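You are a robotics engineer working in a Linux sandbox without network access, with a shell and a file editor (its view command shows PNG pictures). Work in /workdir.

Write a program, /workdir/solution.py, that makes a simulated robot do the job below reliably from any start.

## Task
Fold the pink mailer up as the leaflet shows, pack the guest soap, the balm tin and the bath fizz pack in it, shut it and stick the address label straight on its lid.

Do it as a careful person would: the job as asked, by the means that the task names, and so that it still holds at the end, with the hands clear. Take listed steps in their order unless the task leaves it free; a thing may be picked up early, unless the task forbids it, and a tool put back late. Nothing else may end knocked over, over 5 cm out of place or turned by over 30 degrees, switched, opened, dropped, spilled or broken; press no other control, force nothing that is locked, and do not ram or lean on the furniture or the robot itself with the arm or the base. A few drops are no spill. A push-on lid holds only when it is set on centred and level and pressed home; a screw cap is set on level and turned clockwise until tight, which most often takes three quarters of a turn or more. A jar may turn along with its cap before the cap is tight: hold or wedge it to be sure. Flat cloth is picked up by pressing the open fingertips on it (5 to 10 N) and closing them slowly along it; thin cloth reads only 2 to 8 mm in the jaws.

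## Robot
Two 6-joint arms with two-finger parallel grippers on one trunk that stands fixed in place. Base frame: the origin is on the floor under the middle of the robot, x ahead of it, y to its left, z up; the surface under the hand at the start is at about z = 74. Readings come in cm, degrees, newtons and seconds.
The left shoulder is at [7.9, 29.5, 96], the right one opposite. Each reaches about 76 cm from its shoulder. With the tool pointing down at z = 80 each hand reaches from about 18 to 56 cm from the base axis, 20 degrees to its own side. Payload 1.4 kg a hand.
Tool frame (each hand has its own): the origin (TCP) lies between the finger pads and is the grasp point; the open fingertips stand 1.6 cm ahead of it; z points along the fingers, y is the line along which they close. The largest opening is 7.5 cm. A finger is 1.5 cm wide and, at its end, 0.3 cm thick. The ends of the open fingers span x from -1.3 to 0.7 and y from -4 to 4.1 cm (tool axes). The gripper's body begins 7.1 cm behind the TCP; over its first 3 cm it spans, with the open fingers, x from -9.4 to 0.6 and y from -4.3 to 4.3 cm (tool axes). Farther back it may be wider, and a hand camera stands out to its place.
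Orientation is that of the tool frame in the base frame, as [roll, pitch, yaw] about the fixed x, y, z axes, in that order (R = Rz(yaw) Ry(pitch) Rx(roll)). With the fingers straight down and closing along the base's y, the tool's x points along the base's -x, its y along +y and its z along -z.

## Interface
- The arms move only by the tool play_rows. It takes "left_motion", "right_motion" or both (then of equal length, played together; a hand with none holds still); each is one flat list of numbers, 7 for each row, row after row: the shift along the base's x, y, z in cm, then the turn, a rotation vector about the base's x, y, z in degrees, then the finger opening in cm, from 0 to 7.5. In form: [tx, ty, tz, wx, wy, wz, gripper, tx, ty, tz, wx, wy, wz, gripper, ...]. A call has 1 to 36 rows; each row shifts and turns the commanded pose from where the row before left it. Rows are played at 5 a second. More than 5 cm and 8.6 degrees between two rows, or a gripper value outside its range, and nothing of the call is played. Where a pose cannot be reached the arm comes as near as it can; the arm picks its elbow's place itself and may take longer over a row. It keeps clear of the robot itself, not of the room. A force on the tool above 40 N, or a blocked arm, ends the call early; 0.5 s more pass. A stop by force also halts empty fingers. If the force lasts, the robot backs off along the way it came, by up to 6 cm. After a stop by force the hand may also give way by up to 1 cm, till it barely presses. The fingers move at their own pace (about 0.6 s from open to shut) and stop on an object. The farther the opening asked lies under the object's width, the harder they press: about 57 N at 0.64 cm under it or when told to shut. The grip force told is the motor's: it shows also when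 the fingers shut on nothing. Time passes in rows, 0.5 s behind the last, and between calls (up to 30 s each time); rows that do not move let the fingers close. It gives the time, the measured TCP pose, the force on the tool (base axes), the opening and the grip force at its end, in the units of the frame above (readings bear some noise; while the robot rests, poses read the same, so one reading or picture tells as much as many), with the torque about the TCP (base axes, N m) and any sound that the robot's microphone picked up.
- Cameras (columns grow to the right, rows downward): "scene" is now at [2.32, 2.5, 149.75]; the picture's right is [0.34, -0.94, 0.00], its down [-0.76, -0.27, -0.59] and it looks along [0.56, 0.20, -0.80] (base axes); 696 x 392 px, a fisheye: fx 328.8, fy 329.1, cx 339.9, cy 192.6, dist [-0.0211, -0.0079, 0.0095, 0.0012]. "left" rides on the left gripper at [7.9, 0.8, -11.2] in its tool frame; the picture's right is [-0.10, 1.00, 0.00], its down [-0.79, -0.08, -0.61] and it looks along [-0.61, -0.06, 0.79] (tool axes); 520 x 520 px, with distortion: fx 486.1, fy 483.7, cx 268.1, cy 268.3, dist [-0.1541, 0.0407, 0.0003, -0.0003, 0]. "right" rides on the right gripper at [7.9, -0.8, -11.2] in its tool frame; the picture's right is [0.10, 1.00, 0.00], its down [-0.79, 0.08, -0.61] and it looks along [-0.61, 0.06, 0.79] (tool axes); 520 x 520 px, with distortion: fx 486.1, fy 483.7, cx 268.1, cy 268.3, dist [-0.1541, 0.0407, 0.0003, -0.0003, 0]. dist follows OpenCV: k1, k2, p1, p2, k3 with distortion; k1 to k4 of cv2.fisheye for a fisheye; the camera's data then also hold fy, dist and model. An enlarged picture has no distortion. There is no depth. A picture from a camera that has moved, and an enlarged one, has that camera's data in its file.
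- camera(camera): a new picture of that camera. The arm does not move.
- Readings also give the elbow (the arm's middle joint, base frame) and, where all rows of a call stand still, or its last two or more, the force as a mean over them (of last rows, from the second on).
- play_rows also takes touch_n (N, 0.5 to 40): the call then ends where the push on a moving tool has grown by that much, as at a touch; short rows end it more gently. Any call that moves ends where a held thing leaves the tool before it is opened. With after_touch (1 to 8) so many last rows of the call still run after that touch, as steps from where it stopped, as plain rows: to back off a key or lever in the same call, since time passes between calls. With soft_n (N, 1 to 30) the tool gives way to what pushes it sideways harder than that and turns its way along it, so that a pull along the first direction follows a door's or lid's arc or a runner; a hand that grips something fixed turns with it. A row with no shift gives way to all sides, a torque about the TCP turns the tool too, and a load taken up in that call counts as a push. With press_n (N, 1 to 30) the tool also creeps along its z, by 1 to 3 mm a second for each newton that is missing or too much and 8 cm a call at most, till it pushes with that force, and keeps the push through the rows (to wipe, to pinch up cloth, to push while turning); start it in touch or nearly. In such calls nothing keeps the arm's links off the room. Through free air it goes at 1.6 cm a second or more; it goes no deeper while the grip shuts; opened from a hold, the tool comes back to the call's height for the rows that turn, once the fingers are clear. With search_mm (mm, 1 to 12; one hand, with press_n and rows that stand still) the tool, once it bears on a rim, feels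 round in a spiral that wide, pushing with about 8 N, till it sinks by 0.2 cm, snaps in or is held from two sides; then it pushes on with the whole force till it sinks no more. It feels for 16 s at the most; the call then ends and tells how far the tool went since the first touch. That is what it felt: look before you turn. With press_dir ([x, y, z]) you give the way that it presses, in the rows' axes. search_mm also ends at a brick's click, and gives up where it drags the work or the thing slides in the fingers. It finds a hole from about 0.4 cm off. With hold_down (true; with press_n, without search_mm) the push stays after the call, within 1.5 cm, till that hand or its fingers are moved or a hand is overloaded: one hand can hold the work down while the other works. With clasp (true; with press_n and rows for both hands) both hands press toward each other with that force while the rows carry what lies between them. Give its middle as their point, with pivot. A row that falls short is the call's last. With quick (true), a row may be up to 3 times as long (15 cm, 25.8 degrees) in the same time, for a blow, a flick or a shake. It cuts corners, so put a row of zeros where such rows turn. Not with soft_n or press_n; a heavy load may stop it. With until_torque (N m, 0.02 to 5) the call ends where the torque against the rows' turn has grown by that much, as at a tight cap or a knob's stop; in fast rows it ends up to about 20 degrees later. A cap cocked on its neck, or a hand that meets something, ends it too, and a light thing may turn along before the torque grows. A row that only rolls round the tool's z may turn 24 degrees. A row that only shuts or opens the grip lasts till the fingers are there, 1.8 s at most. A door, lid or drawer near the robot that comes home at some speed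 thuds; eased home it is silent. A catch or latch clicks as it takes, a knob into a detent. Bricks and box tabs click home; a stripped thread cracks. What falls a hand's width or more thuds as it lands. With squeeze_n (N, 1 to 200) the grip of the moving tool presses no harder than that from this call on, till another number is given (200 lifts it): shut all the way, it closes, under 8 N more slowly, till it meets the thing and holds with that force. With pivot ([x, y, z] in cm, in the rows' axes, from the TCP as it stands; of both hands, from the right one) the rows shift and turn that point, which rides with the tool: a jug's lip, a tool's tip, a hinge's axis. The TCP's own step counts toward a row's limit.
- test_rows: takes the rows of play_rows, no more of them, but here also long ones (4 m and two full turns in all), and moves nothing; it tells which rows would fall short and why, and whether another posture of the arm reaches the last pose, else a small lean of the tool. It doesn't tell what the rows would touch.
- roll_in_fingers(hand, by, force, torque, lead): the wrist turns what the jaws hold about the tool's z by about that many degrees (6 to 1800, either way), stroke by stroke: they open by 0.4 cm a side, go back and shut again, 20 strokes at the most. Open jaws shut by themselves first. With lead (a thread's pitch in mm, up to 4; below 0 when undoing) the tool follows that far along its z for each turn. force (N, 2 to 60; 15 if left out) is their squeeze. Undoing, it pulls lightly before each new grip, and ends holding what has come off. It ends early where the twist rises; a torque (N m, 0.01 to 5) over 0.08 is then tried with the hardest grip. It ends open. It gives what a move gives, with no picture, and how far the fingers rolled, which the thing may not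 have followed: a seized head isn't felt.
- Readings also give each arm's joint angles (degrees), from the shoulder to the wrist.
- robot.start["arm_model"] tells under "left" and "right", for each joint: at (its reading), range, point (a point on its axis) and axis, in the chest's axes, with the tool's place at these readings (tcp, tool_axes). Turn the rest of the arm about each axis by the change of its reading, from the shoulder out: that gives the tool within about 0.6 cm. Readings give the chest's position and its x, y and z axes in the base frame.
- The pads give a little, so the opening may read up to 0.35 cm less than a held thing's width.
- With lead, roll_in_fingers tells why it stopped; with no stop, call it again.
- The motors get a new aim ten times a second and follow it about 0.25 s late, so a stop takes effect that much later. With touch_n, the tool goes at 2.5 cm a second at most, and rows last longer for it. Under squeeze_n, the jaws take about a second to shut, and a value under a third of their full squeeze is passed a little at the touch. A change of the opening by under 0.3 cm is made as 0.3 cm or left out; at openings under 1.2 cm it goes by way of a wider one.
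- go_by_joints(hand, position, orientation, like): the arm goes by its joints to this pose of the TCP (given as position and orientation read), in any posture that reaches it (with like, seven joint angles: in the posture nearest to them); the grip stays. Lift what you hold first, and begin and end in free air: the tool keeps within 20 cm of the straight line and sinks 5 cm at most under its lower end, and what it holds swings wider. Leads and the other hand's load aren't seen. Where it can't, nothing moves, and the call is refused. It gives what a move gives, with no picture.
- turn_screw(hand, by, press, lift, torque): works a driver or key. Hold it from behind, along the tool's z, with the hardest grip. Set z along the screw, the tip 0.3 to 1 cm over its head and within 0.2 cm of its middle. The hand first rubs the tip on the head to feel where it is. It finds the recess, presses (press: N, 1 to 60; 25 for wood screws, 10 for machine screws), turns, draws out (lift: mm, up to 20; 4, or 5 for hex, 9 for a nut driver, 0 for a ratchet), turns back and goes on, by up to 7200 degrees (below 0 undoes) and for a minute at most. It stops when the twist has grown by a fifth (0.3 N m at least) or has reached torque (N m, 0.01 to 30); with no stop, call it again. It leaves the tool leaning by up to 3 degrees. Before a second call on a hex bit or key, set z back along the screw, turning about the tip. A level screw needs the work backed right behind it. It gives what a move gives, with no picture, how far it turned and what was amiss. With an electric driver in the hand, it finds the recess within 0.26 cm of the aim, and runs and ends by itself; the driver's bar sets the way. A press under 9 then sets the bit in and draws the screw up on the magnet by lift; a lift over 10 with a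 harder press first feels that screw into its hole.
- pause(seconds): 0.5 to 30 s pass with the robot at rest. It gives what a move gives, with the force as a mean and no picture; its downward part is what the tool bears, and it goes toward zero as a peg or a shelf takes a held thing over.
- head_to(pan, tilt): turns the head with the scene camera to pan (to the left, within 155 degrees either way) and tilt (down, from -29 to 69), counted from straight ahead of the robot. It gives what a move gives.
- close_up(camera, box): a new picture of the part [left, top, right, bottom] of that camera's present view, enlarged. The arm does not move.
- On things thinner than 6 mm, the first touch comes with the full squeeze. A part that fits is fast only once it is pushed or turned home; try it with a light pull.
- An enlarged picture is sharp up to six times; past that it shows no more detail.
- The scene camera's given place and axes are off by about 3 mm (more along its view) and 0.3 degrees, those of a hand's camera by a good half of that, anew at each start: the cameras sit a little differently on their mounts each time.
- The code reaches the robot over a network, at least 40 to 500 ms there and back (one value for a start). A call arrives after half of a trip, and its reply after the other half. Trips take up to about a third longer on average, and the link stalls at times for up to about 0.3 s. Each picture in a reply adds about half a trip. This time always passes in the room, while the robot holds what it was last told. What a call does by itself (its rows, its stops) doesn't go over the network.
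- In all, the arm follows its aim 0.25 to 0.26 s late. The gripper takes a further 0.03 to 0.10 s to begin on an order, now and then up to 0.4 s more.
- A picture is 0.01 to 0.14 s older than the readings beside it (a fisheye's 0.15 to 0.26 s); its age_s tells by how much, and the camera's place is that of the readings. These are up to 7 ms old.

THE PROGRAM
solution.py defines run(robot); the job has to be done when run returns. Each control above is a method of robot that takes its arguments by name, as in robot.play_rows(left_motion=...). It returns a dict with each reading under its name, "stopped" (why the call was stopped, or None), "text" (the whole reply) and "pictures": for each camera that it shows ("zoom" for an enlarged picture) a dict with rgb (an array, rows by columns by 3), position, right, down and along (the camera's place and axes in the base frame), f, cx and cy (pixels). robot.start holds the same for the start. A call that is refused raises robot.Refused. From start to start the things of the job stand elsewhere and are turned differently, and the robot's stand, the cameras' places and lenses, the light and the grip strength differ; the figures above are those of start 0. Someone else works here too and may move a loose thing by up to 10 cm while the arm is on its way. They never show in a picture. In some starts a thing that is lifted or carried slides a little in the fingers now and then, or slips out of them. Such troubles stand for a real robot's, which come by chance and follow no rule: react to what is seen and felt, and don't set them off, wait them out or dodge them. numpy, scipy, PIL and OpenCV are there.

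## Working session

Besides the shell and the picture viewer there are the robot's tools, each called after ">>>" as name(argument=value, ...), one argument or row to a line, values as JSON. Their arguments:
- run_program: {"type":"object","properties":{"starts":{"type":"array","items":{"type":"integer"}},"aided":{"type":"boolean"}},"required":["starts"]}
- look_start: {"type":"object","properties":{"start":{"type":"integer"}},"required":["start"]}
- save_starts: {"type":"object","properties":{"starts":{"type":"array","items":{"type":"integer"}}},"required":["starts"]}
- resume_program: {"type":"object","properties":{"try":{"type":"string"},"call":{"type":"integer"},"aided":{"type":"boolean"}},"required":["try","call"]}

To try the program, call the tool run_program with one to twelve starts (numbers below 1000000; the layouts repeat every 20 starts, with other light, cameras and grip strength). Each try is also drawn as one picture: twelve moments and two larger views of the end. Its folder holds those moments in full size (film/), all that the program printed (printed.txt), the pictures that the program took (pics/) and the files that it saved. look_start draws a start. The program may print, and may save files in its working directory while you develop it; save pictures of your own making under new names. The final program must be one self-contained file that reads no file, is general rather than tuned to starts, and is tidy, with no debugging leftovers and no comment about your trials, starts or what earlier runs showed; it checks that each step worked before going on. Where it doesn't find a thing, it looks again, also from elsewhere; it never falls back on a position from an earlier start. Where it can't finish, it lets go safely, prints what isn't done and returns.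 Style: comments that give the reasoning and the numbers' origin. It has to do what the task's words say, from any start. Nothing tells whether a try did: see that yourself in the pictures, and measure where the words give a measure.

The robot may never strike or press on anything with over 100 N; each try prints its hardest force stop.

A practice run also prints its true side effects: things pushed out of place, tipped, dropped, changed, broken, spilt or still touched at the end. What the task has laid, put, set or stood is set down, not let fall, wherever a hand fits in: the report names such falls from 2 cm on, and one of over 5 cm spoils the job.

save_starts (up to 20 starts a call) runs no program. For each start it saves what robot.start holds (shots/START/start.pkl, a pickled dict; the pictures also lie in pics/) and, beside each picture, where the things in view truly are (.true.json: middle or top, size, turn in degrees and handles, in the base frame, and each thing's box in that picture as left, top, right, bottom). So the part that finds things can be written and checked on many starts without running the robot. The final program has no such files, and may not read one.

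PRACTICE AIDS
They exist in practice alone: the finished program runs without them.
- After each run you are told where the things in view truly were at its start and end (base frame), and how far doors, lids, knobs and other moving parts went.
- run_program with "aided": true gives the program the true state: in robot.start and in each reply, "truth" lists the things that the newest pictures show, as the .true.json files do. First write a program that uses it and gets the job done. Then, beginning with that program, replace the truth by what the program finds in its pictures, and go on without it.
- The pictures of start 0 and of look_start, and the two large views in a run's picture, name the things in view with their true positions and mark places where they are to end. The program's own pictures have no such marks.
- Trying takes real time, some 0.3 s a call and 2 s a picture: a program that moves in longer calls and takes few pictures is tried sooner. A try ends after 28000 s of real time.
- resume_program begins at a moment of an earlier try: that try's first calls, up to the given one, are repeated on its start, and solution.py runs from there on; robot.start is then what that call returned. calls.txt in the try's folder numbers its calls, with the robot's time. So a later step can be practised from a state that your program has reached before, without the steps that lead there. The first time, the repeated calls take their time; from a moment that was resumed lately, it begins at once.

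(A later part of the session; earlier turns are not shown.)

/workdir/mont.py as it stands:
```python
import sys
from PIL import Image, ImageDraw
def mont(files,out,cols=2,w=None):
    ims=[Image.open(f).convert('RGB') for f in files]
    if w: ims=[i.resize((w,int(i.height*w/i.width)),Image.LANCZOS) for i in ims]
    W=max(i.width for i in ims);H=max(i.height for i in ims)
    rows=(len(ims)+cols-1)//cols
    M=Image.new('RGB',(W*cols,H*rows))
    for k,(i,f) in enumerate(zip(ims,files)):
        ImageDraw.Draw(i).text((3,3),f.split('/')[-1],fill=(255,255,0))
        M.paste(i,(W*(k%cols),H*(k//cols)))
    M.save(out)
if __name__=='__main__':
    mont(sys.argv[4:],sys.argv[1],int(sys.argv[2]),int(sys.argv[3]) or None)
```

```bash
cd /workdir && wc -l dev/* && grep -n "def " dev/e_job.py dev/f_plan.py dev/d_watch.py
```

```text
   142 dev/a_kin.py
    97 dev/b_model.py
    59 dev/b_shape.py
   323 dev/c_see.py
   389 dev/d_move.py
   130 dev/d_watch.py
   668 dev/e_job.py
    57 dev/exp.py
   424 dev/f_plan.py
    18 dev/g_run.py
    17 dev/kin0.py
    20 dev/lib.py
   199 dev/old_exp.txt
  1177 dev/probe.pkl
    48 dev/t1.py
     9 dev/t10.py
    26 dev/t2.py
    16 dev/t3.py
    30 dev/t4.py
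    11 dev/t5.py
     6 dev/t6.py
    15 dev/t7.py
    19 dev/t8.py
    17 dev/t9.py
    35 dev/x1.py
   128 dev/z_dev.py
  4080 total
dev/e_job.py:18:def cosd(deg):
dev/e_job.py:22:def sind(deg):
dev/e_job.py:26:def jaws(camera, lean=0, roll=0):
dev/e_job.py:32:def fingertip(R, toward, width):
dev/e_job.py:37:def side_panels(hand):
dev/e_job.py:41:def raised(T, by):
dev/e_job.py:45:def label_grip(side, turn):
dev/e_job.py:50:def pitched(grip, pitch):
dev/e_job.py:58:    def expect(self, condition, complaint):
dev/e_job.py:62:    def at(self, p, R, point=TIP):
dev/e_job.py:66:    def land(self, hand, T, width, push):
dev/e_job.py:73:    def hold(self, hand, u, v, R, force, against=0):
dev/e_job.py:78:    def grasp(self, hand, what, thinnest, thickest, rest=3, **how):
dev/e_job.py:82:    def let_go(self, hand, *path):
dev/e_job.py:87:    def follow(self, hand, path, stride=1.5, limit=5.0, short=0.4):
dev/e_job.py:106:    def drag(self, goal, spots, heading):
dev/e_job.py:125:    def lay_back(self, hand, heading, start, end, v):
dev/e_job.py:128:        def over(u, z, tilt):
dev/e_job.py:141:    def flick(self, hand, spot, out, R, turns):
dev/e_job.py:146:        def step(share):
dev/e_job.py:157:    def sweep(self, hand, hinge, out, span, attitude, start, end):
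dev/e_job.py:160:        def spoke(angle):
dev/e_job.py:163:        def step(angle):
dev/e_job.py:173:    def fold_back_ear(self, hand):
dev/e_job.py:189:    def stroke(self, hand, place, stay=False):
dev/e_job.py:195:        def ear_pose(box, angle):
dev/e_job.py:198:        def grasp(lean):
dev/e_job.py:201:        def carried(angle, height, share=1):
dev/e_job.py:206:        def swung(swing, beyond=0):
dev/e_job.py:209:        def upright(angle, *swing):
dev/e_job.py:238:    def lower_back(self, hand):
dev/e_job.py:246:    def fold_front(self, hand):
dev/e_job.py:252:        def attitude(angle):
dev/e_job.py:258:        def on_lid(change):
dev/e_job.py:262:        def under(u, z):
dev/e_job.py:288:    def fold_front_ear(self, hand):
dev/e_job.py:293:        def step(angle):
dev/e_job.py:309:    def stand_front(self, hand):
dev/e_job.py:322:    def hold_wall(self, hand, u=-0.5, z=2.8, lean=39):
dev/e_job.py:332:    def leave(self, hand, width=4):
dev/e_job.py:337:    def release(self):
dev/e_job.py:342:    def astride(self, hand, out, z, roll, width, inward=0, up=0):
dev/e_job.py:354:    def roll_over(self, hand):
dev/e_job.py:380:    def seat_tabs(self, hand):
dev/e_job.py:399:    def nudge_ear(self, hand, u):
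dev/e_job.py:405:    def roll_side(self, hand):
dev/e_job.py:426:    def shift(self, hand, place, play=1.5):
dev/e_job.py:435:    def gift_grip(self, name, place, turn=0, roll=0, lean=0):
dev/e_job.py:441:    def take_gift(self, name, opening, *attitude):
dev/e_job.py:462:    def lay_gift(self, name):
dev/e_job.py:466:        def berth():
dev/e_job.py:483:    def on_flap(self, spot, out, upright, force):
dev/e_job.py:489:        def step(finger, angle, turn, width, share, radius, bend=0, veer=0):
dev/e_job.py:496:    def twist(self, hand, step, start, share, **how):
dev/e_job.py:504:    def fold_wing(self, hand):
dev/e_job.py:510:        def poke(angle):
dev/e_job.py:531:    def on_ridge(self, lid, lean, width, force=0, depth=2, behind=0):
dev/e_job.py:538:    def fold_tuck(self):
dev/e_job.py:542:        def draw_back():
dev/e_job.py:564:    def close(self):
dev/e_job.py:574:    def press_lid(self):
dev/e_job.py:580:    def press_home(self):
dev/e_job.py:585:    def is_shut(self):
dev/e_job.py:598:    def swivel(self, turn):
dev/e_job.py:609:    def take_label(self, grip, pitch):
dev/e_job.py:611:        def held(u, z):
dev/e_job.py:614:        def under(u, z, width):
dev/e_job.py:627:    def press_label(self, u, camera=80):
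dev/e_job.py:633:    def smooth_label(self):
dev/e_job.py:638:    def stick_label(self, grip, pitch):
dev/e_job.py:643:        def held(rise, z=0):
dev/e_job.py:646:        def hover():
dev/f_plan.py:9:def near_hand(place):
dev/f_plan.py:17:    def best(self, options, trial):
dev/f_plan.py:36:    def site(self, x, y, work, hands=(None,), turns=(0, -10, 10), fee=0.5):
dev/f_plan.py:38:        def trial(job, option):
dev/f_plan.py:42:        def cost(place):
dev/f_plan.py:49:    def attempt(self, what, step, *arguments, loose=(), hands=HANDS):
dev/f_plan.py:64:    def until(self, done, what, *step, tries=4, **how):
dev/f_plan.py:73:    def back_off(self, hands):
dev/f_plan.py:85:    def give_up(self):
dev/f_plan.py:92:    def withdraw(self, hand):
dev/f_plan.py:102:    def folded(self, panel, least):
dev/f_plan.py:107:    def prepare(self):
dev/f_plan.py:116:    def clutter_within(self, length, width):
dev/f_plan.py:121:    def uncover(self):
dev/f_plan.py:124:        def clear():
dev/f_plan.py:128:        def work_free():
dev/f_plan.py:143:    def slide(self, place):
dev/f_plan.py:145:        def stride():
dev/f_plan.py:153:    def lay_out(self):
dev/f_plan.py:154:        def work(job, place, hand):
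dev/f_plan.py:162:    def back_ear(self, hand):
dev/f_plan.py:166:    def back_ears(self):
dev/f_plan.py:171:    def carry_for(self, work, hands):
dev/f_plan.py:173:        def there(job, place, hand):
dev/f_plan.py:186:    def front_wall(self):
dev/f_plan.py:187:        def work(job, hand):
dev/f_plan.py:195:    def front_ear(self, hand):
dev/f_plan.py:198:    def upright_front(self):
dev/f_plan.py:199:        def nudge():
dev/f_plan.py:204:    def front(self):
dev/f_plan.py:211:    def walls(self):
dev/f_plan.py:216:    def roll(self, hand):
dev/f_plan.py:220:    def first_side(self):
dev/f_plan.py:222:        def work(job, place, holder):
dev/f_plan.py:229:    def second_side(self):
dev/f_plan.py:233:        def work(job, place, _):
dev/f_plan.py:243:    def set_for_packing(self):
dev/f_plan.py:244:        def work(job, place, hand):
dev/f_plan.py:253:    def pack(self, name):
dev/f_plan.py:255:        def cost(opening, turn, roll, lean):
dev/f_plan.py:272:    def packed(self, name):
dev/f_plan.py:276:    def pack_all(self):
dev/f_plan.py:282:    def wing(self, hand):
dev/f_plan.py:286:        def work(job, place, _):
dev/f_plan.py:302:    def wings(self):
dev/f_plan.py:306:    def shut(self):
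dev/f_plan.py:307:        def work(job, place, hand):
dev/f_plan.py:319:    def lid(self):
dev/f_plan.py:322:    def move_label(self):
dev/f_plan.py:323:        def work(job, option):
dev/f_plan.py:339:    def label_on_lid(self):
dev/f_plan.py:350:    def label(self):
dev/f_plan.py:365:    def __init__(self, job, bound):
dev/f_plan.py:370:    def lack(self, what, amount):
dev/f_plan.py:377:    def rooted(self, body):
dev/f_plan.py:381:    def move(self, paths, **options):
dev/f_plan.py:408:    def expect(self, condition, complaint):
dev/f_plan.py:411:    def look(self, *loose, behind=()):
dev/f_plan.py:414:    def find(self, name):
dev/f_plan.py:417:    def seen_at(self, camera, name, expected):
dev/f_plan.py:420:    def label_skew(self, expected):
dev/f_plan.py:423:    def grasp(self, hand, what, thinnest, thickest, **how):
dev/d_watch.py:12:    def hiding(self):
dev/d_watch.py:16:    def look(self, *loose, behind=()):
dev/d_watch.py:31:    def approach(self, hand, *path):
dev/d_watch.py:37:    def support(self, name, place):
dev/d_watch.py:45:    def note(self, name, place):
dev/d_watch.py:50:    def table_view(self):
dev/d_watch.py:53:    def views(self):
dev/d_watch.py:59:    def find(self, name):
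dev/d_watch.py:61:        def guesses():
dev/d_watch.py:79:    def seen_at(self, camera, name, expected):
dev/d_watch.py:92:    def confirm(self, camera, name, expected):
dev/d_watch.py:98:    def label_skew(self, expected):
dev/d_watch.py:109:    def survey(self):
dev/d_watch.py:117:    def find_clutter(self):
```

```bash
cd /workdir && sed -n 1,105p dev/e_job.py && sed -n 478,668p dev/e_job.py
```

```text
# ---- The steps -------------------------------------------------------------------------------------------------------------------------------------

# The middle of the pads in tool axes.
PAD = np.array([-0.5, 0, 0.3])
# The moment (N cm) that bends 1 cm of crease, from the force readings.
CREASE = 1.35
# For each gift: u and v of its place, which leaves room for the fingers and for the tuck behind the front wall; how far before its middle it is
# gripped; and the hand's lean, which keeps the fingers off the lid and the front wall.
BERTHS = {"guest soap": (2.6, -2.2, 0.9, 44), "bath fizz pack": (0.5, 3.6, 0.7, 34), TIN: (-1.7, -2.2, 0, 28)}
# A hold on a side wall (u, z, lean) that is over the gifts and clear of a folded wing.
BEFORE_WING = -1.5, 4.4, 44
# As on the leaflet: the long side from front to back, 2 cm right of the lid's middle.
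LABEL_SPOT = pose(p=(0, -1.9, 5.4))


def cosd(deg):
    return np.cos(np.radians(deg))


def sind(deg):
    return np.sin(np.radians(deg))


def jaws(camera, lean=0, roll=0):
    """Tool axes: from fingers straight down with the camera toward that heading, the hand leans to the camera's side
    (the pads keep their planes) and rolls to the left of it (one fingertip rises over the other)."""
    return rot(Z, camera) @ rot(X, -roll) @ rot(Y, lean) @ np.diag([1., -1, -1])


def fingertip(R, toward, width):
    """The lowest corner of the fingertip that lies toward a direction, on its pad."""
    return np.array([-np.clip(4 * R[2, 0], -0.6, 0.6), np.sign(R[:, 1] @ toward) * width / 2, 1.6])


def side_panels(hand):
    return hand + " outer", hand + " top", hand + " inner"


def raised(T, by):
    return pose(p=by * Z) @ T


def label_grip(side, turn):
    """The tool's place on the flat label, turned from its length, with the camera to one side."""
    return tool((-3, 0, 0), rot(Z, turn) @ np.c_[side * Y, side * Z, X])


def pitched(grip, pitch):
    """The same grip with the label's end bent up."""
    return about((-3, 0, 0), Y, pitch) @ grip


class Steps(Watch):
    """The single steps. Their places follow from the panels' outlines, with about 1 cm of clearance for the arms' errors."""

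    def expect(self, condition, complaint):
        if not condition:
            raise Failed(complaint)

    def at(self, p, R, point=TIP):
        """The TCP pose for a place and tool axes that are given in the mailer's frame."""
        return self.box @ tool(p, R, point)

    def land(self, hand, T, width, push):
        """Set the fingertips down at T. The last 6 mm are made by the push alone, so that it comes out right wherever they touch."""
        rise = jacobian(hand, ik(hand, T)[0], TIP + push.force[3:])[2]
        hover = Push(0.006 / (rise @ np.radians(rise / STIFFNESS)) * Z, TIP + push.force[3:])
        self.approach(hand, (raised(T, 7), width))
        self.go(hand, BRISK, (raised(T, 0.7), hover), SLOW, T, width, Push(), push)

    def hold(self, hand, u, v, R, force, against=0):
        """Pin the base to the table with shut fingertips; 20 N keep it there while a crease is bent."""
        point, self.holder = fingertip(R, X, 0), hand
        self.land(hand, self.at((u, v, CARD), R, point), 0, Push(self.box[:3, :3] @ (-against, 0, -force), point))

    def grasp(self, hand, what, thinnest, thickest, rest=3, **how):
        self.go(hand, 0, rest=rest, **how)
        self.expect(thinnest <= self.arm[hand].width <= thickest, f"the {what} is not in the fingers")

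    def let_go(self, hand, *path):
        """Take the push off where the hand really is, so that it does not flick the card, and leave."""
        now = self.arm[hand].now
        self.go(hand, (raised(now, 0.3), Push()), BRISK, raised(now, 2), *path)

    def follow(self, hand, path, stride=1.5, limit=5.0, short=0.4):
        """Push along a path of (pose, opening, push). The wrist yields by about 1 cm for each newton, so the hand goes
        by strides from where it has really got to, and adds force, up to a limit, while it lags. It may end so many cm short."""
        arm = self.arm[hand]
        spots = np.array([apply(T, push.point) for T, _, push in path])
        run = np.r_[0, np.cumsum(np.linalg.norm(np.diff(spots, axis=0), axis=1))]
        aimed, extra, last = 0, 0.0, len(path) - 1
        for _ in range(5 + int(1.6 * run[-1] / stride)):
            T, width, push = path[aimed]
            along = unit(push.force[:3])
            self.go(hand, (T, width, Push(push.force[:3] + extra * along, push.point)), speed=8, rest=0)
            tip = apply(arm.now, push.point)
            reached = np.linalg.norm(spots - tip, axis=1).argmin()
            lag = (spots[aimed] - tip) @ along
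            if aimed == last and (lag < short or extra > 2):
                return
            extra = np.clip((extra if lag > 0.2 else min(extra, extra / 2)) + lag, -0.8 * np.linalg.norm(push.force[:3]), limit)
            aimed = max(aimed, min(last, np.searchsorted(run, run[reached] + stride)))

        self.expect(arm.now[2, 3] < T[2, 3] + 1, f"the {name} has landed on something")
        arm.carried, self.places[name], width = (), berth(), arm.width + 0.6
        self.laid |= {name}
        self.go("left", (arm.now, Push()), width, width, STEADY, raised(arm.now, 3), BRISK, raised(arm.now, 8), squeeze_n=200)

    def on_flap(self, spot, out, upright, force):
        """Gives the function that sets a finger on a flap of the upright lid, whose hinge is at spot. Its arguments: the finger's side, the
        fingertip's angle round the hinge, the hand's turn, the opening, the share of the force, the fingertip's distance from the hinge, how far the
        lid gives way and how far the force is turned."""
        axis = np.cross(out, -X)

        def step(finger, angle, turn, width, share, radius, bend=0, veer=0):
            point = fingertip(upright, finger, width)
            tip = apply(panel_poses(self.angles)["lid"], spot) - bend * X + radius * rot(axis, angle) @ out
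            return self.at(tip, rot(axis, turn) @ upright, point), width, Push(share * self.box[:3, :3] @ rot(axis, veer) @ force, point)

        return step

    def twist(self, hand, step, start, share, **how):
        """A push on a flap would bend the lid instead, so its crease is begun by a twist; then the outer finger pushes it past square."""
        turn = min(78, start + 10)
        self.approach(hand, step(X, start - 12, min(78, start + 24), 4, 0, 7.5))
        self.go(hand, STEADY, step(X, start - 35, turn, 4, 0, 3.4), step(X, start, turn, 0, 0, 2.8), 0, 0,
                *(step(X, angle, angle, 0, share, 2.8) for angle in np.linspace(min(78, start + 15), 78, 4)), step(X, 80, 78, 3, 0.8, 3), 3, rest=0)
        self.follow(hand, [step(X, angle, 78, 3, 1, 3) for angle in range(90, 123, 4)], **how)

    def fold_wing(self, hand):
        """After the twist the wing rests at about 60 degrees. One finger then bends it on to 145 while the other backs the lid, which leaves it at
        85: between 83 and 101 it passes inside the side wall."""
        s, wing = SIDE[hand], hand + " wing"
        step = self.on_flap((17.2, s * 7.7, 0), s * Y, jaws(s * 90, 58), (0.5, -3.1 * s, 0))

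        def poke(angle):
            turn, width, share, radius, bend = (np.interp(angle, (60, 80, 100, 120, 160), marks) for marks in (
                (6, 0, 0, 0, 0), (5.5, 5.4, 4.8, 3.6, 2), (0.35, 0.75, 0.8, 1, 1), (3.4, 3.4, 3.1, 2.9, 2.9), (0, 0.4, 0.4, -0.2, 0)))
            return step(-X, angle, turn, width, share, radius, bend, min(0, angle - 99))

        if self.angles[wing] < 45:
            self.twist(hand, step, self.angles[wing], 0, limit=2.5)
            self.go(hand, 3, rest=10)
            self.go(hand, step(X, 70, 70, 3, 0, 3), step(X, 50, 60, 3, 0, 7), BRISK, step(-X, 40, 20, 6, 0, 7))
            self.angles[wing] = 60
            self.look(wing)
        else:
            self.go(hand, TRAVEL, step(-X, 40, 20, 6, 0, 7), rest=0)
        self.go(hand, step(-X, 48, 12, 6, 0, 3.4))
        self.follow(hand, [poke(angle) for angle in range(65, 143, 3)], limit=2)
        self.angles[wing] = 143
        self.go(hand, SLOW, step(-X, 147, 0, 2.83, 0, 4.9), rest=20)
        self.go(hand, step(-X, 125, 0, OPEN, 0, 7.3), OPEN, BRISK, step(-X, 55, 0, OPEN, 0, 7.3))
        self.angles[wing] = 86
        self.look(wing)

    def on_ridge(self, lid, lean, width, force=0, depth=2, behind=0):
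        """The left hand astride the lid's end, its far finger on the lid and its near one on the tuck."""
        upright = jaws(90, 48)
        point = fingertip(upright, X, width)
        spot = apply(panel_poses({"back": 90, "lid": lid})["lid"], (21.96 - depth, 1.5, -CARD / 2 - behind))
        return self.at(spot, rot(-Y, lean) @ upright, point), width, Push(-force * Z, point)

    def fold_tuck(self):
        """The tuck would spring back too far to pass the front wall. So the right hand bends it, and the left takes it over while it is bent."""
        step, (left, right) = self.on_flap((21.96, -3.8, 0), Z, jaws(-90, 48), (1.3, 0, -4)), self.arm.values()

        def draw_back():
            back = pose(p=self.box[:3, :3] @ (-4, -2, 0.8)) @ about(apply(right.now, TIP), Y, 3) @ right.now
            self.go("right", (right.now, Push()), STEADY, reachable("right", back),
                    BRISK, reachable("right", pose(p=-6 * self.box[:3, 1]) @ raised(back, 3)), rest=0)
            self.park("right")

        # The crease goes on yielding, and past 125 degrees the finger would slide off the tuck: stop early and ease the push.
        self.twist("right", step, self.angles["tuck"], 1.2, limit=2, short=0.75)
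        self.go("right", step(X, 122, 78, 3, 1.12, 3))
        self.angles["tuck"] = 107
        self.look("lid")
        if self.angles["lid"] > 25 or not 13 < apply(right.now, TIP + right.push[3:])[2] - self.table < 16.2:
            draw_back()
            raise Failed("the tuck is not held bent")
        astride = partial(self.on_ridge, self.angles["lid"], 0)
        self.go("left", TRAVEL, astride(4.9, 0, -4, 2), STEADY, astride(4.9, 0, 0.9, 2),
                SLOW, astride(4.4, 0, 1.2, 1), astride(3.8, 1, 2, 0.4), self.on_ridge(2, 0, 2.9, 1.5))
        self.expect((left.now - left.goal)[2, 3] < 1.2 and left.width < 3.4, "the fingers are not astride the lid's end")
        draw_back()
        self.angles["tuck"] = 127
        self.look("lid")

    def close(self):
        """Swing the lid down with the tuck held in. Once the tuck's end is behind the front wall, the near finger draws out."""
        self.fold_tuck()
        step = self.on_ridge
        self.go("left", SLOW, step(2, 0, 2.9, 1.5), STEADY, *(step(lid, lid, 2.9, 1.8 + lid / 70) for lid in range(10, 61, 10)),
                SLOW, step(66, 61, 3.1, 2.6), step(71, 58, 3.4, 2.6))
        self.angles.update(back=90, lid=90, tuck=89)
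        self.go("left", SLOW, step(73, 42, 4.2, 2.6), step(75, 22, 4.6, 3), rest=0)
        self.press_home()

    def press_lid(self):
        """Press down a lid whose tuck is already behind the front wall."""
        self.approach("left", self.on_ridge(45, 22, 4.6))
        self.go("left", STEADY, self.on_ridge(70, 22, 4.6), rest=0)
        self.press_home()

    def press_home(self):
        self.go("left", SLOW, self.on_ridge(90, 15, 4.6, 4), self.on_ridge(90, 15, 4.6, 12), rest=5)
        self.let_go("left", raised(self.arm["left"].now, 12))
        self.park("left")

    def is_shut(self):
        """From above, a lid that is ajar looks much like a shut one, so the left camera looks from the side. A loose tuck creeps out within 3 s."""
        if self.angles["lid"] > 45:
            self.look("lid", "tuck")
        if self.angles["lid"] > 45:
            self.angles.update(lid=90, tuck=89)
            self.go("left", TRAVEL, (self.at((0, 14, 9), jaws(90, 42)), OPEN), rest=3)
            likeness = Likeness(self.hand_view("left"), self.wood["left"], self.arm["left"].parts[:4])
            self.angles["lid"] = max(range(90, 0, -3), key=lambda lid: likeness.score(self.box, self.angles | {"lid": lid}))
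            print('   lid', self.angles["lid"])  #dev
            self.park("left")
        return self.angles["lid"] > 83

    def swivel(self, turn):
        """Turn the shut box to the left. Pushed at the left end of its back wall, it turns about a point 4 cm right of its middle."""
        R, pivot = jaws(95, 30), (0, -4.3, 0)
        behind = self.at((7.5, 7, 3), R)
        self.approach("left", (raised(behind, 6), 0))
        self.go("left", STEADY, behind, *(self.box @ about(pivot, Z, angle) @ tool((5.7, 7, 3), R) for angle in np.linspace(0, turn, 4)))
        self.box = self.box @ about(pivot, Z, turn)
        self.go("left", self.at((7.5, 7, 3), R), BRISK, self.at((7.5, 7, 9), R), rest=0)
        self.park("left")
        self.look()

    def take_label(self, grip, pitch):
        """Pinch the label's free end by its faces and peel it upward. A steep hand first scoops the end up with one finger."""
        def held(u, z):
            return label @ pose(p=(u, 0, z)) @ pitched(grip, pitch)

        def under(u, z, width):
            return label @ tool((u, 1, z), R, fingertip(R, -X, width)), width

        label, R = self.places[LABEL], pitched(grip, pitch)[:3, :3]
        if pitch < 60:
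            self.go("right", TRAVEL, (held(-1 - 4.5 * cosd(pitch), 4.5 * sind(pitch)), 3.4), rest=2)
            self.go("right", STEADY, held(-2, 0.2), SLOW, held(0, 0.2), rest=2)
            self.go("right", (held(0, 0.3), 1.2), 0, 0, 0, SLOW, held(0, 2), rest=0)
        else:
            self.go("right", TRAVEL, under(-5, 6, 7.4), STEADY, under(-5.3, 0, 7.4), SLOW, under(-4.7, -1.8, 7.4), rest=2)
            self.go("right", SLOW, under(-3.9, -1.1, 7.4), under(-3.3, 0.5, 6), under(-2.5, 0.6, 2), under(-2.3, 0.4, 1.2), 0, 0, 0, rest=0)
        self.go("right", SLOW, held(0.7, 4), held(0.7, 7), BRISK, held(0.7, 10))

    def press_label(self, u, camera=80):
        """The left fingertips press on the label, so far behind its middle."""
        R = jaws(camera, 45)
        point = fingertip(R, X, 0)
        self.land("left", self.box @ LABEL_SPOT @ tool((u, 0, 0), R, point), 2, Push(-7 * Z, point))

    def smooth_label(self):
        self.press_label(-2.2)
        self.let_go("left", raised(self.arm["left"].now, 8))
        self.park("left")

    def stick_label(self, grip, pitch):
        """The head checks how the label sits in the fingers. Its far end is laid down first, and the left hand presses on it while the right lets go
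        and draws out."""
        arm, low = self.arm["right"], np.interp(-grip[0, 0], (0.35, 0.7), (5, 17))

        def held(rise, z=0):
            return spot @ pose(p=(7.5 - 7.5 * cosd(rise), 0, 7.5 * sind(rise) + z)) @ pitched(inv(skew) @ grip, pitch)

        def hover():
            self.go("right", CARRY, raised(self.box @ LABEL_SPOT, 12) @ pitched(grip, 14), rest=3)

        self.look()
        unhidden, aside = self.box, arm.goal
        hover()
        # The arm now hides much of the box. If that seems to have moved, the arm goes aside for a clear look.
        if self.look(behind=[apply(arm.now @ inv(grip), BODIES[LABEL] * 1.3)]) < 0.7:
            self.box = unhidden
        else:
            self.go("right", CARRY, aside)
            self.look()
            hover()
        spot, skew = self.box @ LABEL_SPOT, self.label_skew(arm.now @ inv(grip))
        self.go("right", STEADY, held(pitch, 3), SLOW, held(pitch, 1.5), *map(held, np.linspace(pitch, low, 4)))
        self.label_held = None
        self.laid |= {LABEL}
        self.press_label(2.5, np.interp(grip[1, 2], (-0.7, 0.1), (50, 100)))
        self.go("right", SLOW, (held(low, 0.3), 1.4), 1.4, pose(p=-4.2 * spot[:3, 0]) @ held(low, 0.3), rest=0)
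        self.let_go("left", raised(self.arm["left"].now, 7))
        self.park("left")
        self.go("right", BRISK, raised(arm.goal, 3), rest=0)
        self.park("right")
```

```bash
cd /workdir && sed -n 1,106p dev/f_plan.py && sed -n 278,424p dev/f_plan.py
```

```text
# ---- The plan --------------------------------------------------------------------------------------------------------------------------------------

# Both hands reach the upright lid's end only within about 2 cm before and behind this place; farther left, the label is out of reach.
LID_SITE = 46.5, 3.5


def near_hand(place):
    return "left" if place[1, 3] > -1 else "right"


class Job(Steps):
    """Chooses where and with which hand each step is done, and checks it. The sites asked for are where the steps have the most reach; the angles
    asked for lie some degrees under those at which well-bent creases rest."""

    def best(self, options, trial):
        """The option, of (cost, option) pairs, with which a trial has reach and room at the least cost."""
        least, chosen = np.inf, None
        for cost, option in sorted(options, key=lambda pair: pair[0]):
            if cost >= least:
                break
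            rehearsal = Rehearsal(self, least - cost)
            try:
                trial(rehearsal, option)
                least, chosen = cost + rehearsal.trouble, option
                shown = rehearsal.lacks  #dev
                if cost in (0, .5) and least > cost + .5: print('   nominal', self.stage, round(cost, 1), {k: round(float(v), 1) for k, v in shown.items() if v > 0})  #dev
            except NoRoom:
                pass
        if chosen is None:
            raise Failed("there is no way to reach it")
        if least > .9: print('   best', self.stage, round(least, 1), [(*c[:2, 3].round(1).tolist(), round(yaw_of(c))) if np.shape(c) == (4, 4) else c[:, 2].round(1).tolist() if np.shape(c) == (3, 3) else c for c in chosen], {k: round(float(v), 1) for k, v in shown.items() if v > 0})  #dev
        return chosen

    def site(self, x, y, work, hands=(None,), turns=(0, -10, 10), fee=0.5):
        """The place nearest to (x, y), and the hand, that suit work(job, place, hand). Any place but the present one costs a fee."""
        def trial(job, option):
            job.park(*HANDS)
            work(job, *option)

        def cost(place):
            far = np.linalg.norm((place[0, 3] - x, (place[1, 3] - y) / 1.5, yaw_of(place) / 2)) / 4
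            return far * far / 2 if place is self.box else far + fee

        places = [level(x + dx, y + dy, self.table, turn) for dx in range(-8, 7, 2) for dy in range(-12, 13, 2) for turn in turns]
        return self.best([(cost(place), (place, hand)) for place in places + [self.box] for hand in hands], trial)

    def attempt(self, what, step, *arguments, loose=(), hands=HANDS):
        """Try a step, and tell whether it went through. After a mishap the hands go away, one that stays to hold the mailer returns to its place
        and push, and the loose panels are measured anew."""
        holding = {hand: [(arm.goal, Push(arm.push[:3], TIP + arm.push[3:]))] for hand, arm in self.arm.items() if hand not in hands}
        try:
            step(*arguments)
            return True
        except Failed as why:
            print(f"Mishap while trying to {what}: {why}.")
            self.back_off(hands)
            if holding:
                self.move(holding)
            self.look(*loose)
            return False

    def until(self, done, what, *step, tries=4, **how):
        """Repeat a step till it is seen to be done."""
        for _ in range(tries):
            if done():
                return
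            self.attempt(what, *step, **how)
        if not done():
            raise Failed("could not " + what)

    def back_off(self, hands):
        """Put back what is carried and take both hands away, the one that holds the mailer down last."""
        left = self.arm["left"]
        if len(left.carried) and left.width > 1:
            self.go("left", STEADY, raised(left.now, max(0, self.table + 9 - left.now[2, 3])), CARRY, raised(self.taken, 5), SLOW, self.taken)
        left.carried = ()
        for hand in 2 * sorted(hands, key=lambda hand: hand == self.holder):
            try:
                self.withdraw(hand)
            except Failed as why:
                print(f"The {hand} hand was held up on its way back: {why}.")

    def give_up(self):
        """Lay a label that is still held back on its feeder, and take the hands away."""
        if self.label_held:
            T = self.places[LABEL] @ pitched(*self.label_held[:2])
            self.go("right", CARRY, raised(T, 8), SLOW, raised(T, 0.3), 3, 3, pose(p=-4 * self.places[LABEL][:3, 0]) @ raised(T, 1))
        self.back_off(HANDS)

    def withdraw(self, hand):
        """Inside the mailer the fingers open only a little, so as not to spread its walls."""
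        arm = self.arm[hand]
        height = apply(arm.now, TIP)[2] - self.table
        if height < 20:
            if hand == self.holder and height < 6 and self.angles["back"] > 70 > max(self.angles["left outer"], self.angles["right outer"]):
                self.lower_back(hand)
            self.leave(hand, 0 if arm.width < 0.1 else OPEN if height > 8 else min(OPEN, arm.width + 2))
        self.park(hand)

    def folded(self, panel, least):
        """A check of a crease's angle. After each vain try it is content with a degree less, as a near miss is no reason to give up."""
        demands = iter(range(least + 1, 0, -1))
        return lambda: self.angles[panel] > next(demands)

        for name in GIFTS:
            self.until(lambda: self.packed(name), f"pack the {name}", self.pack, name, tries=7)
            self.things.pop(name, None)

    def wing(self, hand):
        """The site for the second wing is to suit the lid as well."""
        holder = OTHER[hand]

        def work(job, place, _):
            job.box = place
            job.hold_wall(holder, *BEFORE_WING)
            job.fold_wing(hand)
            if hand == "right":
                job.park(*HANDS)
                job.close()
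            else:
                job.park("right")
                job.hold_wall("left", *BEFORE_WING)

        self.hold_wall(holder, *BEFORE_WING)
        self.shift(holder, self.site(*LID_SITE, work)[0], 0.7)
        self.until(self.folded(hand + " wing", 79), f"fold the {hand} wing", self.fold_wing, hand, loose=[hand + " wing"], hands=[hand])
        self.release()

    def wings(self):
        for hand in HANDS:
            self.until(self.folded(hand + " wing", 79), f"fold the {hand} wing", self.wing, hand, loose=[hand + " wing"], tries=3)

    def shut(self):
        def work(job, place, hand):
            if place is not job.box:
                job.hold_wall(hand, *BEFORE_WING)
                job.shift(hand, place, 0)
                job.release()
            job.close()

        if self.angles["lid"] > 62:
            self.press_lid()
        else:
            work(self, *self.site(*LID_SITE, work, HANDS, fee=2.5))

    def lid(self):
        self.until(self.is_shut, "shut the lid", self.shut, loose=["lid", "tuck"], tries=6)

    def move_label(self):
        def work(job, option):
            grip, first, second, yaw = option
            job.until(lambda: yaw_of(job.box) > yaw - 6, "turn the box", lambda: job.swivel(yaw - yaw_of(job.box)))
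            job.take_label(grip, first)
            job.label_held = grip, first, second
            job.stick_label(grip, second)

        if self.label_held:
            return self.stick_label(*self.label_held[::2])
        self.expect(not within(self.box, self.find(LABEL), 9, 12), "the label has come down askew")
        options = [(abs(turn - 20) / 60 + abs(first - 33) / 12 + abs(second - 33) / 12, (label_grip(side, side * turn), first, second, -90))
                   for side in (1, -1) for turn in range(-90, 31, 10) for first in (25, 33, 41, 47) for second in (33, 41, 49)]
        # A feeder close to the trunk leaves room only for a steep hand, for which the box has to be turned.
        options += [(3, (label_grip(-1, -45), 72, 33, yaw)) for yaw in (30, 20)]
        work(self, self.best(options, work))

    def label_on_lid(self):
        """Where the label lies on the lid, if it does. To a dazzled head it is white on white, so the left camera has the last word."""
        self.look()
        if LABEL not in self.laid:
            return None
        if (place := self.seen_at("scene", LABEL, self.box @ LABEL_SPOT)) is None:
            self.go("left", TRAVEL, (self.at((0, 3, 12), jaws(90)), OPEN), rest=3)
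            place = self.seen_at("left", LABEL, self.box @ LABEL_SPOT)
            self.park("left")
        return place

    def label(self):
        self.until(lambda: self.label_on_lid() is not None, "stick the label on", self.move_label, tries=3)
        self.expect(any(self.attempt("press the label on", self.smooth_label) for _ in range(3)), "could not press the label on")
        self.expect((place := self.label_on_lid()) is not None, "the label has come off")
        off = inv(self.box @ LABEL_SPOT) @ place
        self.expect(abs(yaw_of(off)) < 8 and abs(off[0, 3]) < 1.5, "the label does not sit straight on the lid")


class NoRoom(Exception):
    pass


class Rehearsal(Job):
    """Goes through steps in thought, and sums how many cm of room they lack. It gives up beyond a bound."""

    def __init__(self, job, bound):
        self.__dict__.update(job.__dict__, arm={hand: copy.copy(arm) for hand, arm in job.arm.items()},
                             angles=dict(job.angles), things=dict(job.things), places=dict(job.places))
        self.bound, self.lacks, self.trouble = bound, {}, 0

    def lack(self, what, amount):
        if amount > 0: what += ':' + next(f.name for f in __import__('traceback').extract_stack()[::-1][2:] if f.name not in ('go', 'approach', 'follow', 'land', 'let_go')) if DEBUG else ''  #dev
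        self.lacks[what] = max(self.lacks.get(what, 0), amount)
        self.trouble = sum(self.lacks.values())
        if self.trouble >= self.bound:
            raise NoRoom

    def rooted(self, body):
        """What rests on the table is continued far down, so that an overlap of flat things is measured sideways."""
        return np.r_[body, body[body[:, 2] < self.table + 1] - 30 * Z]

    def move(self, paths, **options):
        """Wanted are 5 degrees to the joints' stops, elbow room to the trunk, 1.5 cm between the hands and 1 cm to other things."""
        card = list(panel_bodies(self.box, self.angles).values())
        things, mailer, trunk = Fences(map(self.rooted, self.things.values())), Fences(card), Fences(TRUNK)
        for name, gap in zip(self.things, things.gaps(map(self.rooted, card)).min(0)):
            self.lack(name.split()[0], max(1 - gap, 1 - 3 * gap))
        for hand, path in paths.items():
            arm, other = self.arm[hand], Fences(self.arm[OTHER[hand]].aimed_parts[4:])
            for item in path:
                for goal in item if isinstance(item, tuple) else [item]:
                    if isinstance(goal, Push):
                        arm.push = goal.force
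                    elif np.isscalar(goal):
                        arm.grip = arm.width = goal
                    elif not isinstance(goal, Pace):
                        arm.q, margin = ik(hand, goal)
                        self.lack("reach", np.inf if margin < 1 else (5 - margin) / 2)
                parts, aimed = arm_parts(hand, arm.q, arm.grip), arm.aimed_parts
                for name, gap in zip(("trunk", "shoulder", "shoulder"), trunk.gaps(aimed).min(0)):
                    self.lack(name, 2 * (self.elbow_room - gap))
                self.lack("hands", 1.5 - other.gaps(aimed[4:]).min())
                self.lack("mailer", -mailer.gaps(parts[7:]).min())
                self.lack("table", self.table + 0.7 - min(part[:, 2].min() for part in parts[6:]))
                for name, gap in zip(self.things, things.gaps(parts[2:]).min(0)):
                    self.lack(name.split()[0], 1 - gap)
            arm.q_read = arm.motors(arm.q)

    def expect(self, condition, complaint):
        pass

    def look(self, *loose, behind=()):
        return 0

    def find(self, name):
        return self.places[name]

    def seen_at(self, camera, name, expected):
        return expected

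    def label_skew(self, expected):
        return np.eye(4)

    def grasp(self, hand, what, thinnest, thickest, **how):
        self.arm[hand].grip = self.arm[hand].width = thinnest
```

```bash
cd /workdir && cat runs/146_start99/printed.txt | cut -c1-200 | tail -30; ls runs/146_start99/pics | tail -30; sed -n 345,360p runs/146_start99/calls.txt | cut -c1-250
```

```text
409_zoom.json
409_zoom.png
411_left.json
411_left.png
413_zoom.json
413_zoom.png
414_zoom.json
414_zoom.png
416_left.json
416_left.png
419_zoom.json
419_zoom.png
420_zoom.json
420_zoom.png
422_left.json
422_left.png
424_zoom.json
424_zoom.png
425_zoom.json
425_zoom.png
427_left.json
427_left.png
429_zoom.json
429_zoom.png
431_zoom.json
431_zoom.png
433_left.json
433_left.png
435_zoom.json
435_zoom.png
345 725.9 s play_rows
346 730.4 s play_rows
347 732.8 s play_rows
348 738.4 s play_rows
349 738.5 s close_up
350 745.3 s play_rows
351 749.4 s play_rows
352 752.3 s play_rows
353 755.2 s play_rows
354 760.9 s play_rows
355 761.0 s close_up
356 769.5 s play_rows
357 769.7 s camera
358 775.5 s play_rows
359 780.0 s close_up
360 782.1 s close_up
```

```bash
cd /workdir && grep -n "^33[0-9] \|^34[0-9] \|^35[0-9] " runs/146_start99/log.txt | cut -c1-260 | head -40; ls runs/146_start99/pics | grep png | awk -F_ '$1>=335 && $1<=372'; python3 mont.py pics/m.png 3 520 runs/146_start99/pics/344_zoom.png runs/146_start99/pics/349_zoom.png runs/146_start99/pics/355_zoom.png runs/146_start99/pics/357_left.png runs/146_start99/pics/359_zoom.png runs/146_start99/pics/433_left.png
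```

```text
302:330 r[ 2.4 -5.5 12.3] e[-0.5 0.5 0.6] r[1 0 1] f[1.1 1.5 0.1] w3.4/0 box[-0.3 0.1 0.2] -1/0 B~90 F=90 LBe=90 LFe=90 Li=99 Lw~86 Lo=90 Lt=81 RBe~90 RFe~90 Ri~99 Rw=134 Ro~90 Rt=80
303:331 r[ 3.1 -5.2 12.3] e[-0.3 0.3 0.6] r[1 0 0] f[ 0.8 1.8 -0.8] w2.8/0 box[-0.3 0.1 0.2] -1/0 B~90 F=90 LBe=90 LFe=90 Li=99 Lw~86 Lo=90 Lt=81 RBe~90 RFe~90 Ri~99 Rw=143 Ro~90 Rt=80
304:332 r[ 2.6 -4. 11.6] e[ 0.1 -0.4 -0.1] r[0 0 0] f[ 0. 1.2 -0.5] w2.8/1 box[-0.3 0.1 0.2] -1/0 B~90 F=90 LBe=90 LFe=90 Li=99 Lw~86 Lo=90 Lt=81 Lid=3 RBe~90 RFe~90 Ri~99 Rw=146 Ro~90 Rt=80
305:333 r[ -0.7 -12. 11.4] e[ 0.2 -0.1 -0.2] r[0 0 0] f[-0.1 0.4 -0.5] w7.5/0 box[-0.3 0.1 0.1] -1/0 B~90 F=90 LBe=90 LFe=90 Li=99 Lw=86 Lo=90 Lt=81 Lid~3 RBe=90 RFe~90 Ri~99 Rw=85 Ro~90 Rt=80
306:334 @ 381 box[-0.3 0.1 0.1] -1/0 B~90 F=90 LBe=90 LFe=90 Li=99 Lw=86 Lo=90 Lt=81 Lid~3 RBe=90 RFe~90 Ri~99 Rw=85 Ro~90 Rt=80
307:335 l[-1.4 8.3 8.7] e[ 0.1 -0.5 0.2] r[0 0 0] f[ 2.5 0. -3.5] w4.0/0 box[-0.4 0. 0.1] -0/0 B~90 F~90 LBe=90 LFe=90 Li=98 Lw=86 Lo=90 Lt=81 Lid~3 RBe=90 RFe~90 Ri~99 Rw=85 Ro=90 Rt=80
308:336 l[-20.1 43.6 22.4] e[-0.1 -0.2 -0. ] r[0 0 0] f[0. 0.1 2.8] w4.0/0 r[-19.9 -44.8 22.8] e[0.1 0.2 0.4] r[ 0 -1 0] f[-0.3 -0.7 -0.3] w7.5/0 box[-0.4 0. 0.1] -0/0 B~90 F~90 LBe~90 LFe=90 Li~98 Lw=86 Lo=90 Lt=81 Lid~3 RBe~90 RFe~90 Ri~99 Rw~85 Ro~90 Rt~80
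309:337 @ 384 box[-0.4 -0. 0.1] -0/0 B~90 F~90 LBe~90 LFe=90 Li~98 Lw=86 Lo=90 Lt=81 Lid~3 RBe~90 RFe~90 Ri~99 Rw~85 Ro~90 Rt~80
311:338 r[ 6.1 -3.7 23.7] e[-0.3 0.1 0. ] r[0 1 0] f[ 1.2 0.4 -0.1] w4.0/0 box[-0.4 -0. 0.1] -0/0 B=90 F~90 LBe~90 LFe~90 Li~98 Lw=86 Lo~90 Lt~81 Lid=4 RBe=90 RFe=90 Ri=99 Rw=85 Ro=90 Rt=80
312:339 @ 386 box[-0.4 -0. 0.1] -0/0 B=90 F~90 LBe~90 LFe~90 Li~98 Lw=86 Lo~90 Lt~81 Lid=4 RBe=90 RFe=90 Ri=99 Rw=85 Ro=90 Rt=80
313:340 r[ 1.7 -4. 16. ] e[-0.2 -0.2 -0.9] r[-1 2 0] f[ 0.3 -0.4 -1.9] w3.1/1 box[ 0.6 -0. 0.1] -0/0 B~90 F=89 LBe~90 LFe~90 Li~98 Lw=86 Lo~90 Lt~81 Lid=18 RBe=90 RFe=90 Ri=99 Rw=85 Ro=90 Rt=80 tuck flap=55
314:341 r[ 1.7 -4. 15.8] e[-0.1 -0.2 -0.6] r[0 1 0] f[ 2.1 0.6 -3.4] w3.1/2 box[ 0.6 -0. 0.1] -0/0 B~90 F=89 LBe~90 LFe~90 Li~98 Lw=86 Lo~90 Lt~81 Lid=18 RBe=90 RFe=90 Ri=99 Rw=85 Ro=90 Rt=80 tuck flap=57
315:342 r[ 2.5 -3.6 15.6] e[0.2 0.2 0.8] r[ 1 -1 0] f[-0.5 -1.3 -3.3] w3.1/1 box[1. 0.1 0.1] 1/0 B~90 F=89 LBe~90 LFe~90 Li~98 Lw=86 Lo~90 Lt~81 Lid=20 RBe=90 RFe=90 Ri=99 Rw=85 Ro=90 Rt=80 tuck flap=57
316:343 r[ 2.5 -3.6 15.5] e[0.2 0.2 0.7] r[ 1 -1 0] f[-0.6 -1.5 -4.2] w3.1/2
318:344 @ 391 box[-0.5 -0.1 0.1] -1/0 B~90 F=89 LBe~90 LFe~90 Li~98 Lw=86 Lo~90 Lt~81 Lid=20 RBe=90 RFe=90 Ri=99 Rw=85 Ro=90 Rt=80 tuck flap=57
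319:345 l[ 1.2 9.6 19.5] e[-4.2 8.1 5. ] r[ 6 7 15] f[ 0.7 -0.8 0.5] w4.9/0
320:346 l[ 4.8 1.4 13.5] e[-0.6 -0.1 -0.9] r[1 1 0] f[-0.8 1.9 1.7] w3.1/0 box[-0.3 -0.1 0.1] -0/0 B~90 F=89 LBe~90 LFe~90 Li~98 Lw=86 Lo~90 Lt~81 Lid=41 RBe=90 RFe=90 Ri=99 Rw=86 Ro=90 Rt=80 tuck flap=32
321:347 r[ -4.1 -11.6 16.2] e[0.3 0.1 1. ] r[ 1 -1 -1] f[-3.9 -2.4 1. ] w3.0/0 box[-1.6 -0.7 0.1] -6/0 B=91 F~89 LBe=90 LFe~90 Li=98 Lw=86 Lo=90 Lt=81 Lid=20 RBe~90 RFe~90 Ri~99 Rw=85 Ro~90 Rt=80 tuck flap=30
322:348 r[-24.8 -47.7 22.7] e[0.2 0. 0.3] r[ 0 -1 0] f[-0.7 -0.1 -2.6] w3.0/0 box[-1.6 -0.7 0.1] -6/0 B=91 F~89 LBe=90 LFe=90 Li=98 Lw=86 Lo=90 Lt=81 Lid=20 RBe~90 RFe~90 Ri~99 Rw=85 Ro~90 Rt~80 tuck flap=30
324:349 @ 397 box[-0.4 0.1 0.1] -0/0 B=91 F~89 LBe=90 LFe=90 Li=98 Lw=86 Lo=90 Lt=81 Lid=20 RBe~90 RFe~90 Ri~99 Rw=85 Ro~90 Rt~80 tuck flap=30
325:350 l[-2.5 1.9 8.8] e[0.3 0.4 0.3] r[ 0 -1 1] f[ 1.3 -1.8 -3.9] w3.3/0 box[-1.5 0.2 0.1] 4/0 B=92 F=90 LBe=90 LFe=90 Li=98 Lw=89 Lo=90 Lt=81 Lid=87 RBe~90 RFe~90 Ri~99 Rw~85 Ro~90 Rt~80 tuck flap=28
326:351 l[-4.3 1.6 6.9] e[-1.3 0.1 -1. ] r[1 2 0] f[-3.5 4.7 4.5] w4.6/0 box[-1.6 0.2 0.1] 4/0 B~92 F=90 LBe=90 LFe=90 Li=98 Lw=89 Lo=90 Lt=81 Lid=86 RBe~90 RFe~90 Ri~99 Rw=89 Ro~90 Rt~80 tuck flap=27
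327:352 l[-4.5 0.4 5.6] e[-1.2 -1.1 0. ] r[-2 1 -1] f[-0.2 3.9 -9. ] w4.6/2 box[-1.6 0.2 0.1] 4/0 B~92 F=90 LBe~90 LFe=90 Li=98 Lw=89 Lo=90 Lt=81 Lid=86 RBe~90 RFe=90 Ri~99 Rw=89 Ro~90 Rt~80 tuck flap=38
328:353 l[-7.1 -0.4 17.9] e[-0.2 -0.4 0.4] r[-1 -1 0] f[-1.2 2.9 2. ] w4.6/0 box[-1.6 0.2 0.1] 4/0 B~92 F=90 LBe~90 LFe=90 Li=98 Lw=88 Lo=90 Lt=81 Lid=54 RBe~90 RFe~90 Ri~99 Rw=88 Ro~90 Rt=80 tuck flap=30
329:354 l[-23.2 42.7 22.5] e[-0.1 -0.3 0.1] r[1 0 0] f[-0.1 0.3 1.5] w4.6/0 box[-1.6 0.2 0.1] 4/0 B~92 F~90 LBe~90 LFe=90 Li~98 Lw=88 Lo=90 Lt=81 Lid~54 RBe~90 RFe~90 Ri~99 Rw~88 Ro~90 Rt~80 tuck flap~30
330:355 @ 403 box[-0.4 0.1 0.1] -1/0 B~92 F~90 LBe~90 LFe=90 Li~98 Lw=88 Lo=90 Lt=81 Lid~54 RBe~90 RFe~90 Ri~99 Rw~88 Ro~90 Rt~80 tuck flap~30
331:356 l[-0.2 13.8 9. ] e[-0.2 -0.2 -0. ] r[0 0 0] f[-0.5 1.6 2.8] w7.2/0 box[-0.4 0.1 0.1] -1/0 B=91 F=90 LBe=90 LFe=90 Li=98 Lw=88 Lo=90 Lt=81 Lid=54 RBe~90 RFe~90 Ri~99 Rw~88 Ro~90 Rt~80 tuck flap=30
333:358 l[-18.9 43.9 22.4] e[ 0. -0.3 0. ] r[ 0 0 -1] f[-0.3 0.4 1.2] w7.2/0 box[-0.4 0.1 0.1] -1/0 B~91 F~90 LBe~90 LFe=90 Li~98 Lw=88 Lo=90 Lt=81 Lid~54 RBe~90 RFe~90 Ri~99 Rw~88 Ro~90 Rt~80 tuck flap~30
335:359 @ 408 box[-0.4 0.1 0.1] -0/0 B~91 F~90 LBe~90 LFe=90 Li~98 Lw=88 Lo=90 Lt=81 Lid~54 RBe~90 RFe~90 Ri~99 Rw~88 Ro~90 Rt~80 tuck flap~30
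336_zoom.png
338_zoom.png
347_zoom.png
355_zoom.png
358_zoom.png
360_zoom.png
365_zoom.png
372_zoom.pngTraceback (most recent call last):
  File "/workdir/mont.py", line 14, in <module>
    mont(sys.argv[4:],sys.argv[1],int(sys.argv[2]),int(sys.argv[3]) or None)
    ~~~~^^^^^^^^^^^^^^^^^^^^^^^^^^^^^^^^^^^^^^^^^^^^^^^^^^^^^^^^^^^^^^^^^^^^
  File "/workdir/mont.py", line 4, in mont
    ims=[Image.open(f).convert('RGB') for f in files]
         ~~~~~~~~~~^^^
    fp = builtins.open(filename, "rb")
FileNotFoundError: [Errno 2] No such file or directory: 'runs/146_start99/pics/344_zoom.png'
```

View /workdir/pics/m.png

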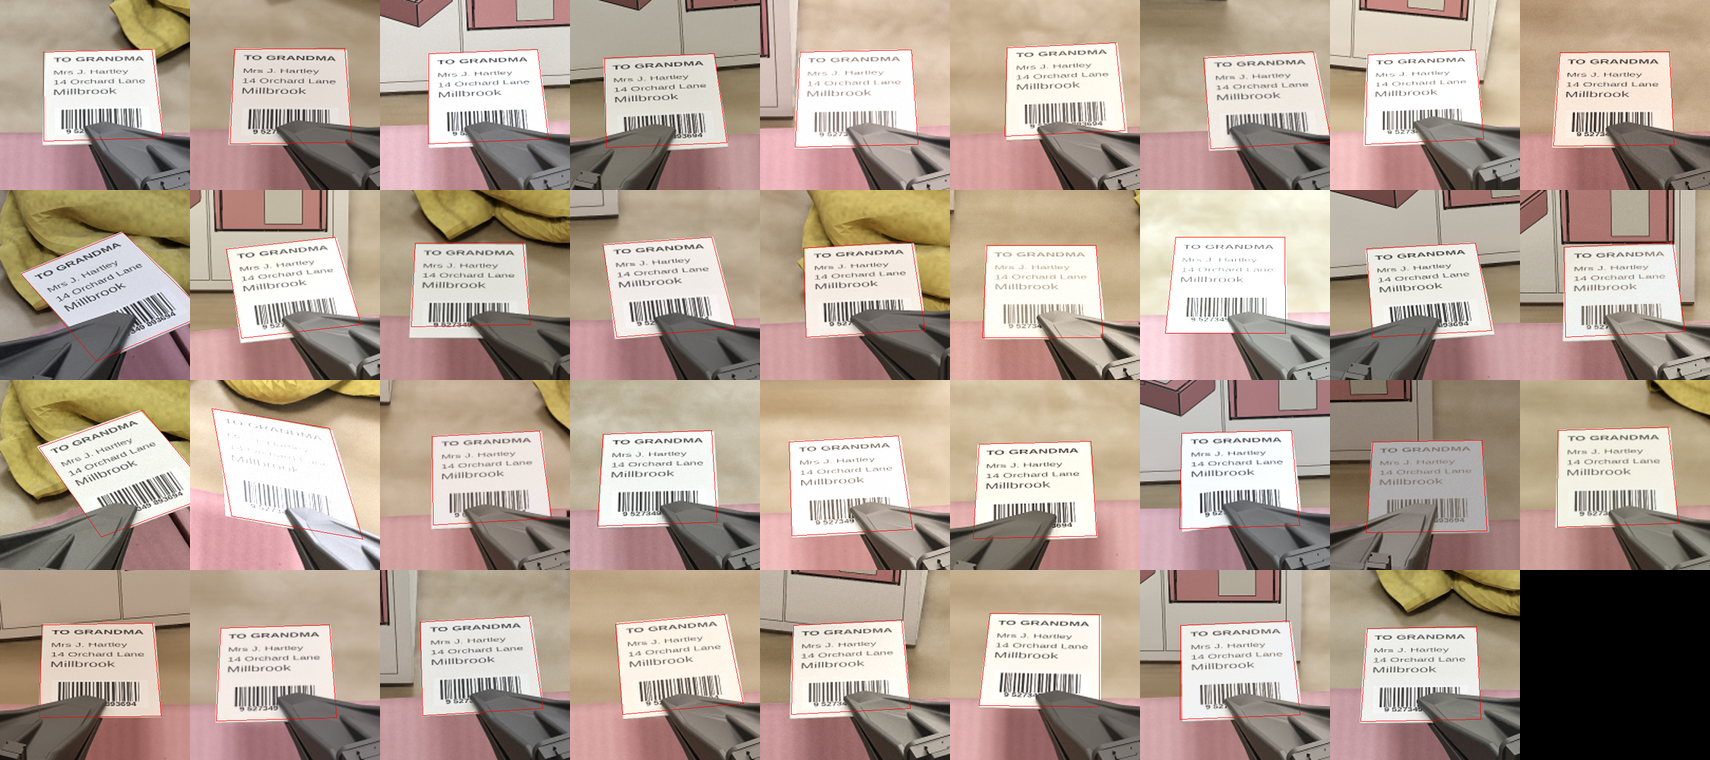

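```bash
cd /workdir && ls runs/146_start99/pics | grep png | awk -F_ '$1>=380 && $1<=412'; R=runs/146_start99/pics; python3 mont.py pics/m.png 3 520 $R/384_zoom.png $R/386_zoom.png $R/391_zoom.png $R/397_zoom.png $R/403_zoom.png $R/405_left.png
```

```text
381_zoom.png
384_zoom.png
386_zoom.png
391_zoom.png
397_zoom.png
403_zoom.png
405_left.png
408_zoom.png
409_zoom.png
411_left.png
```

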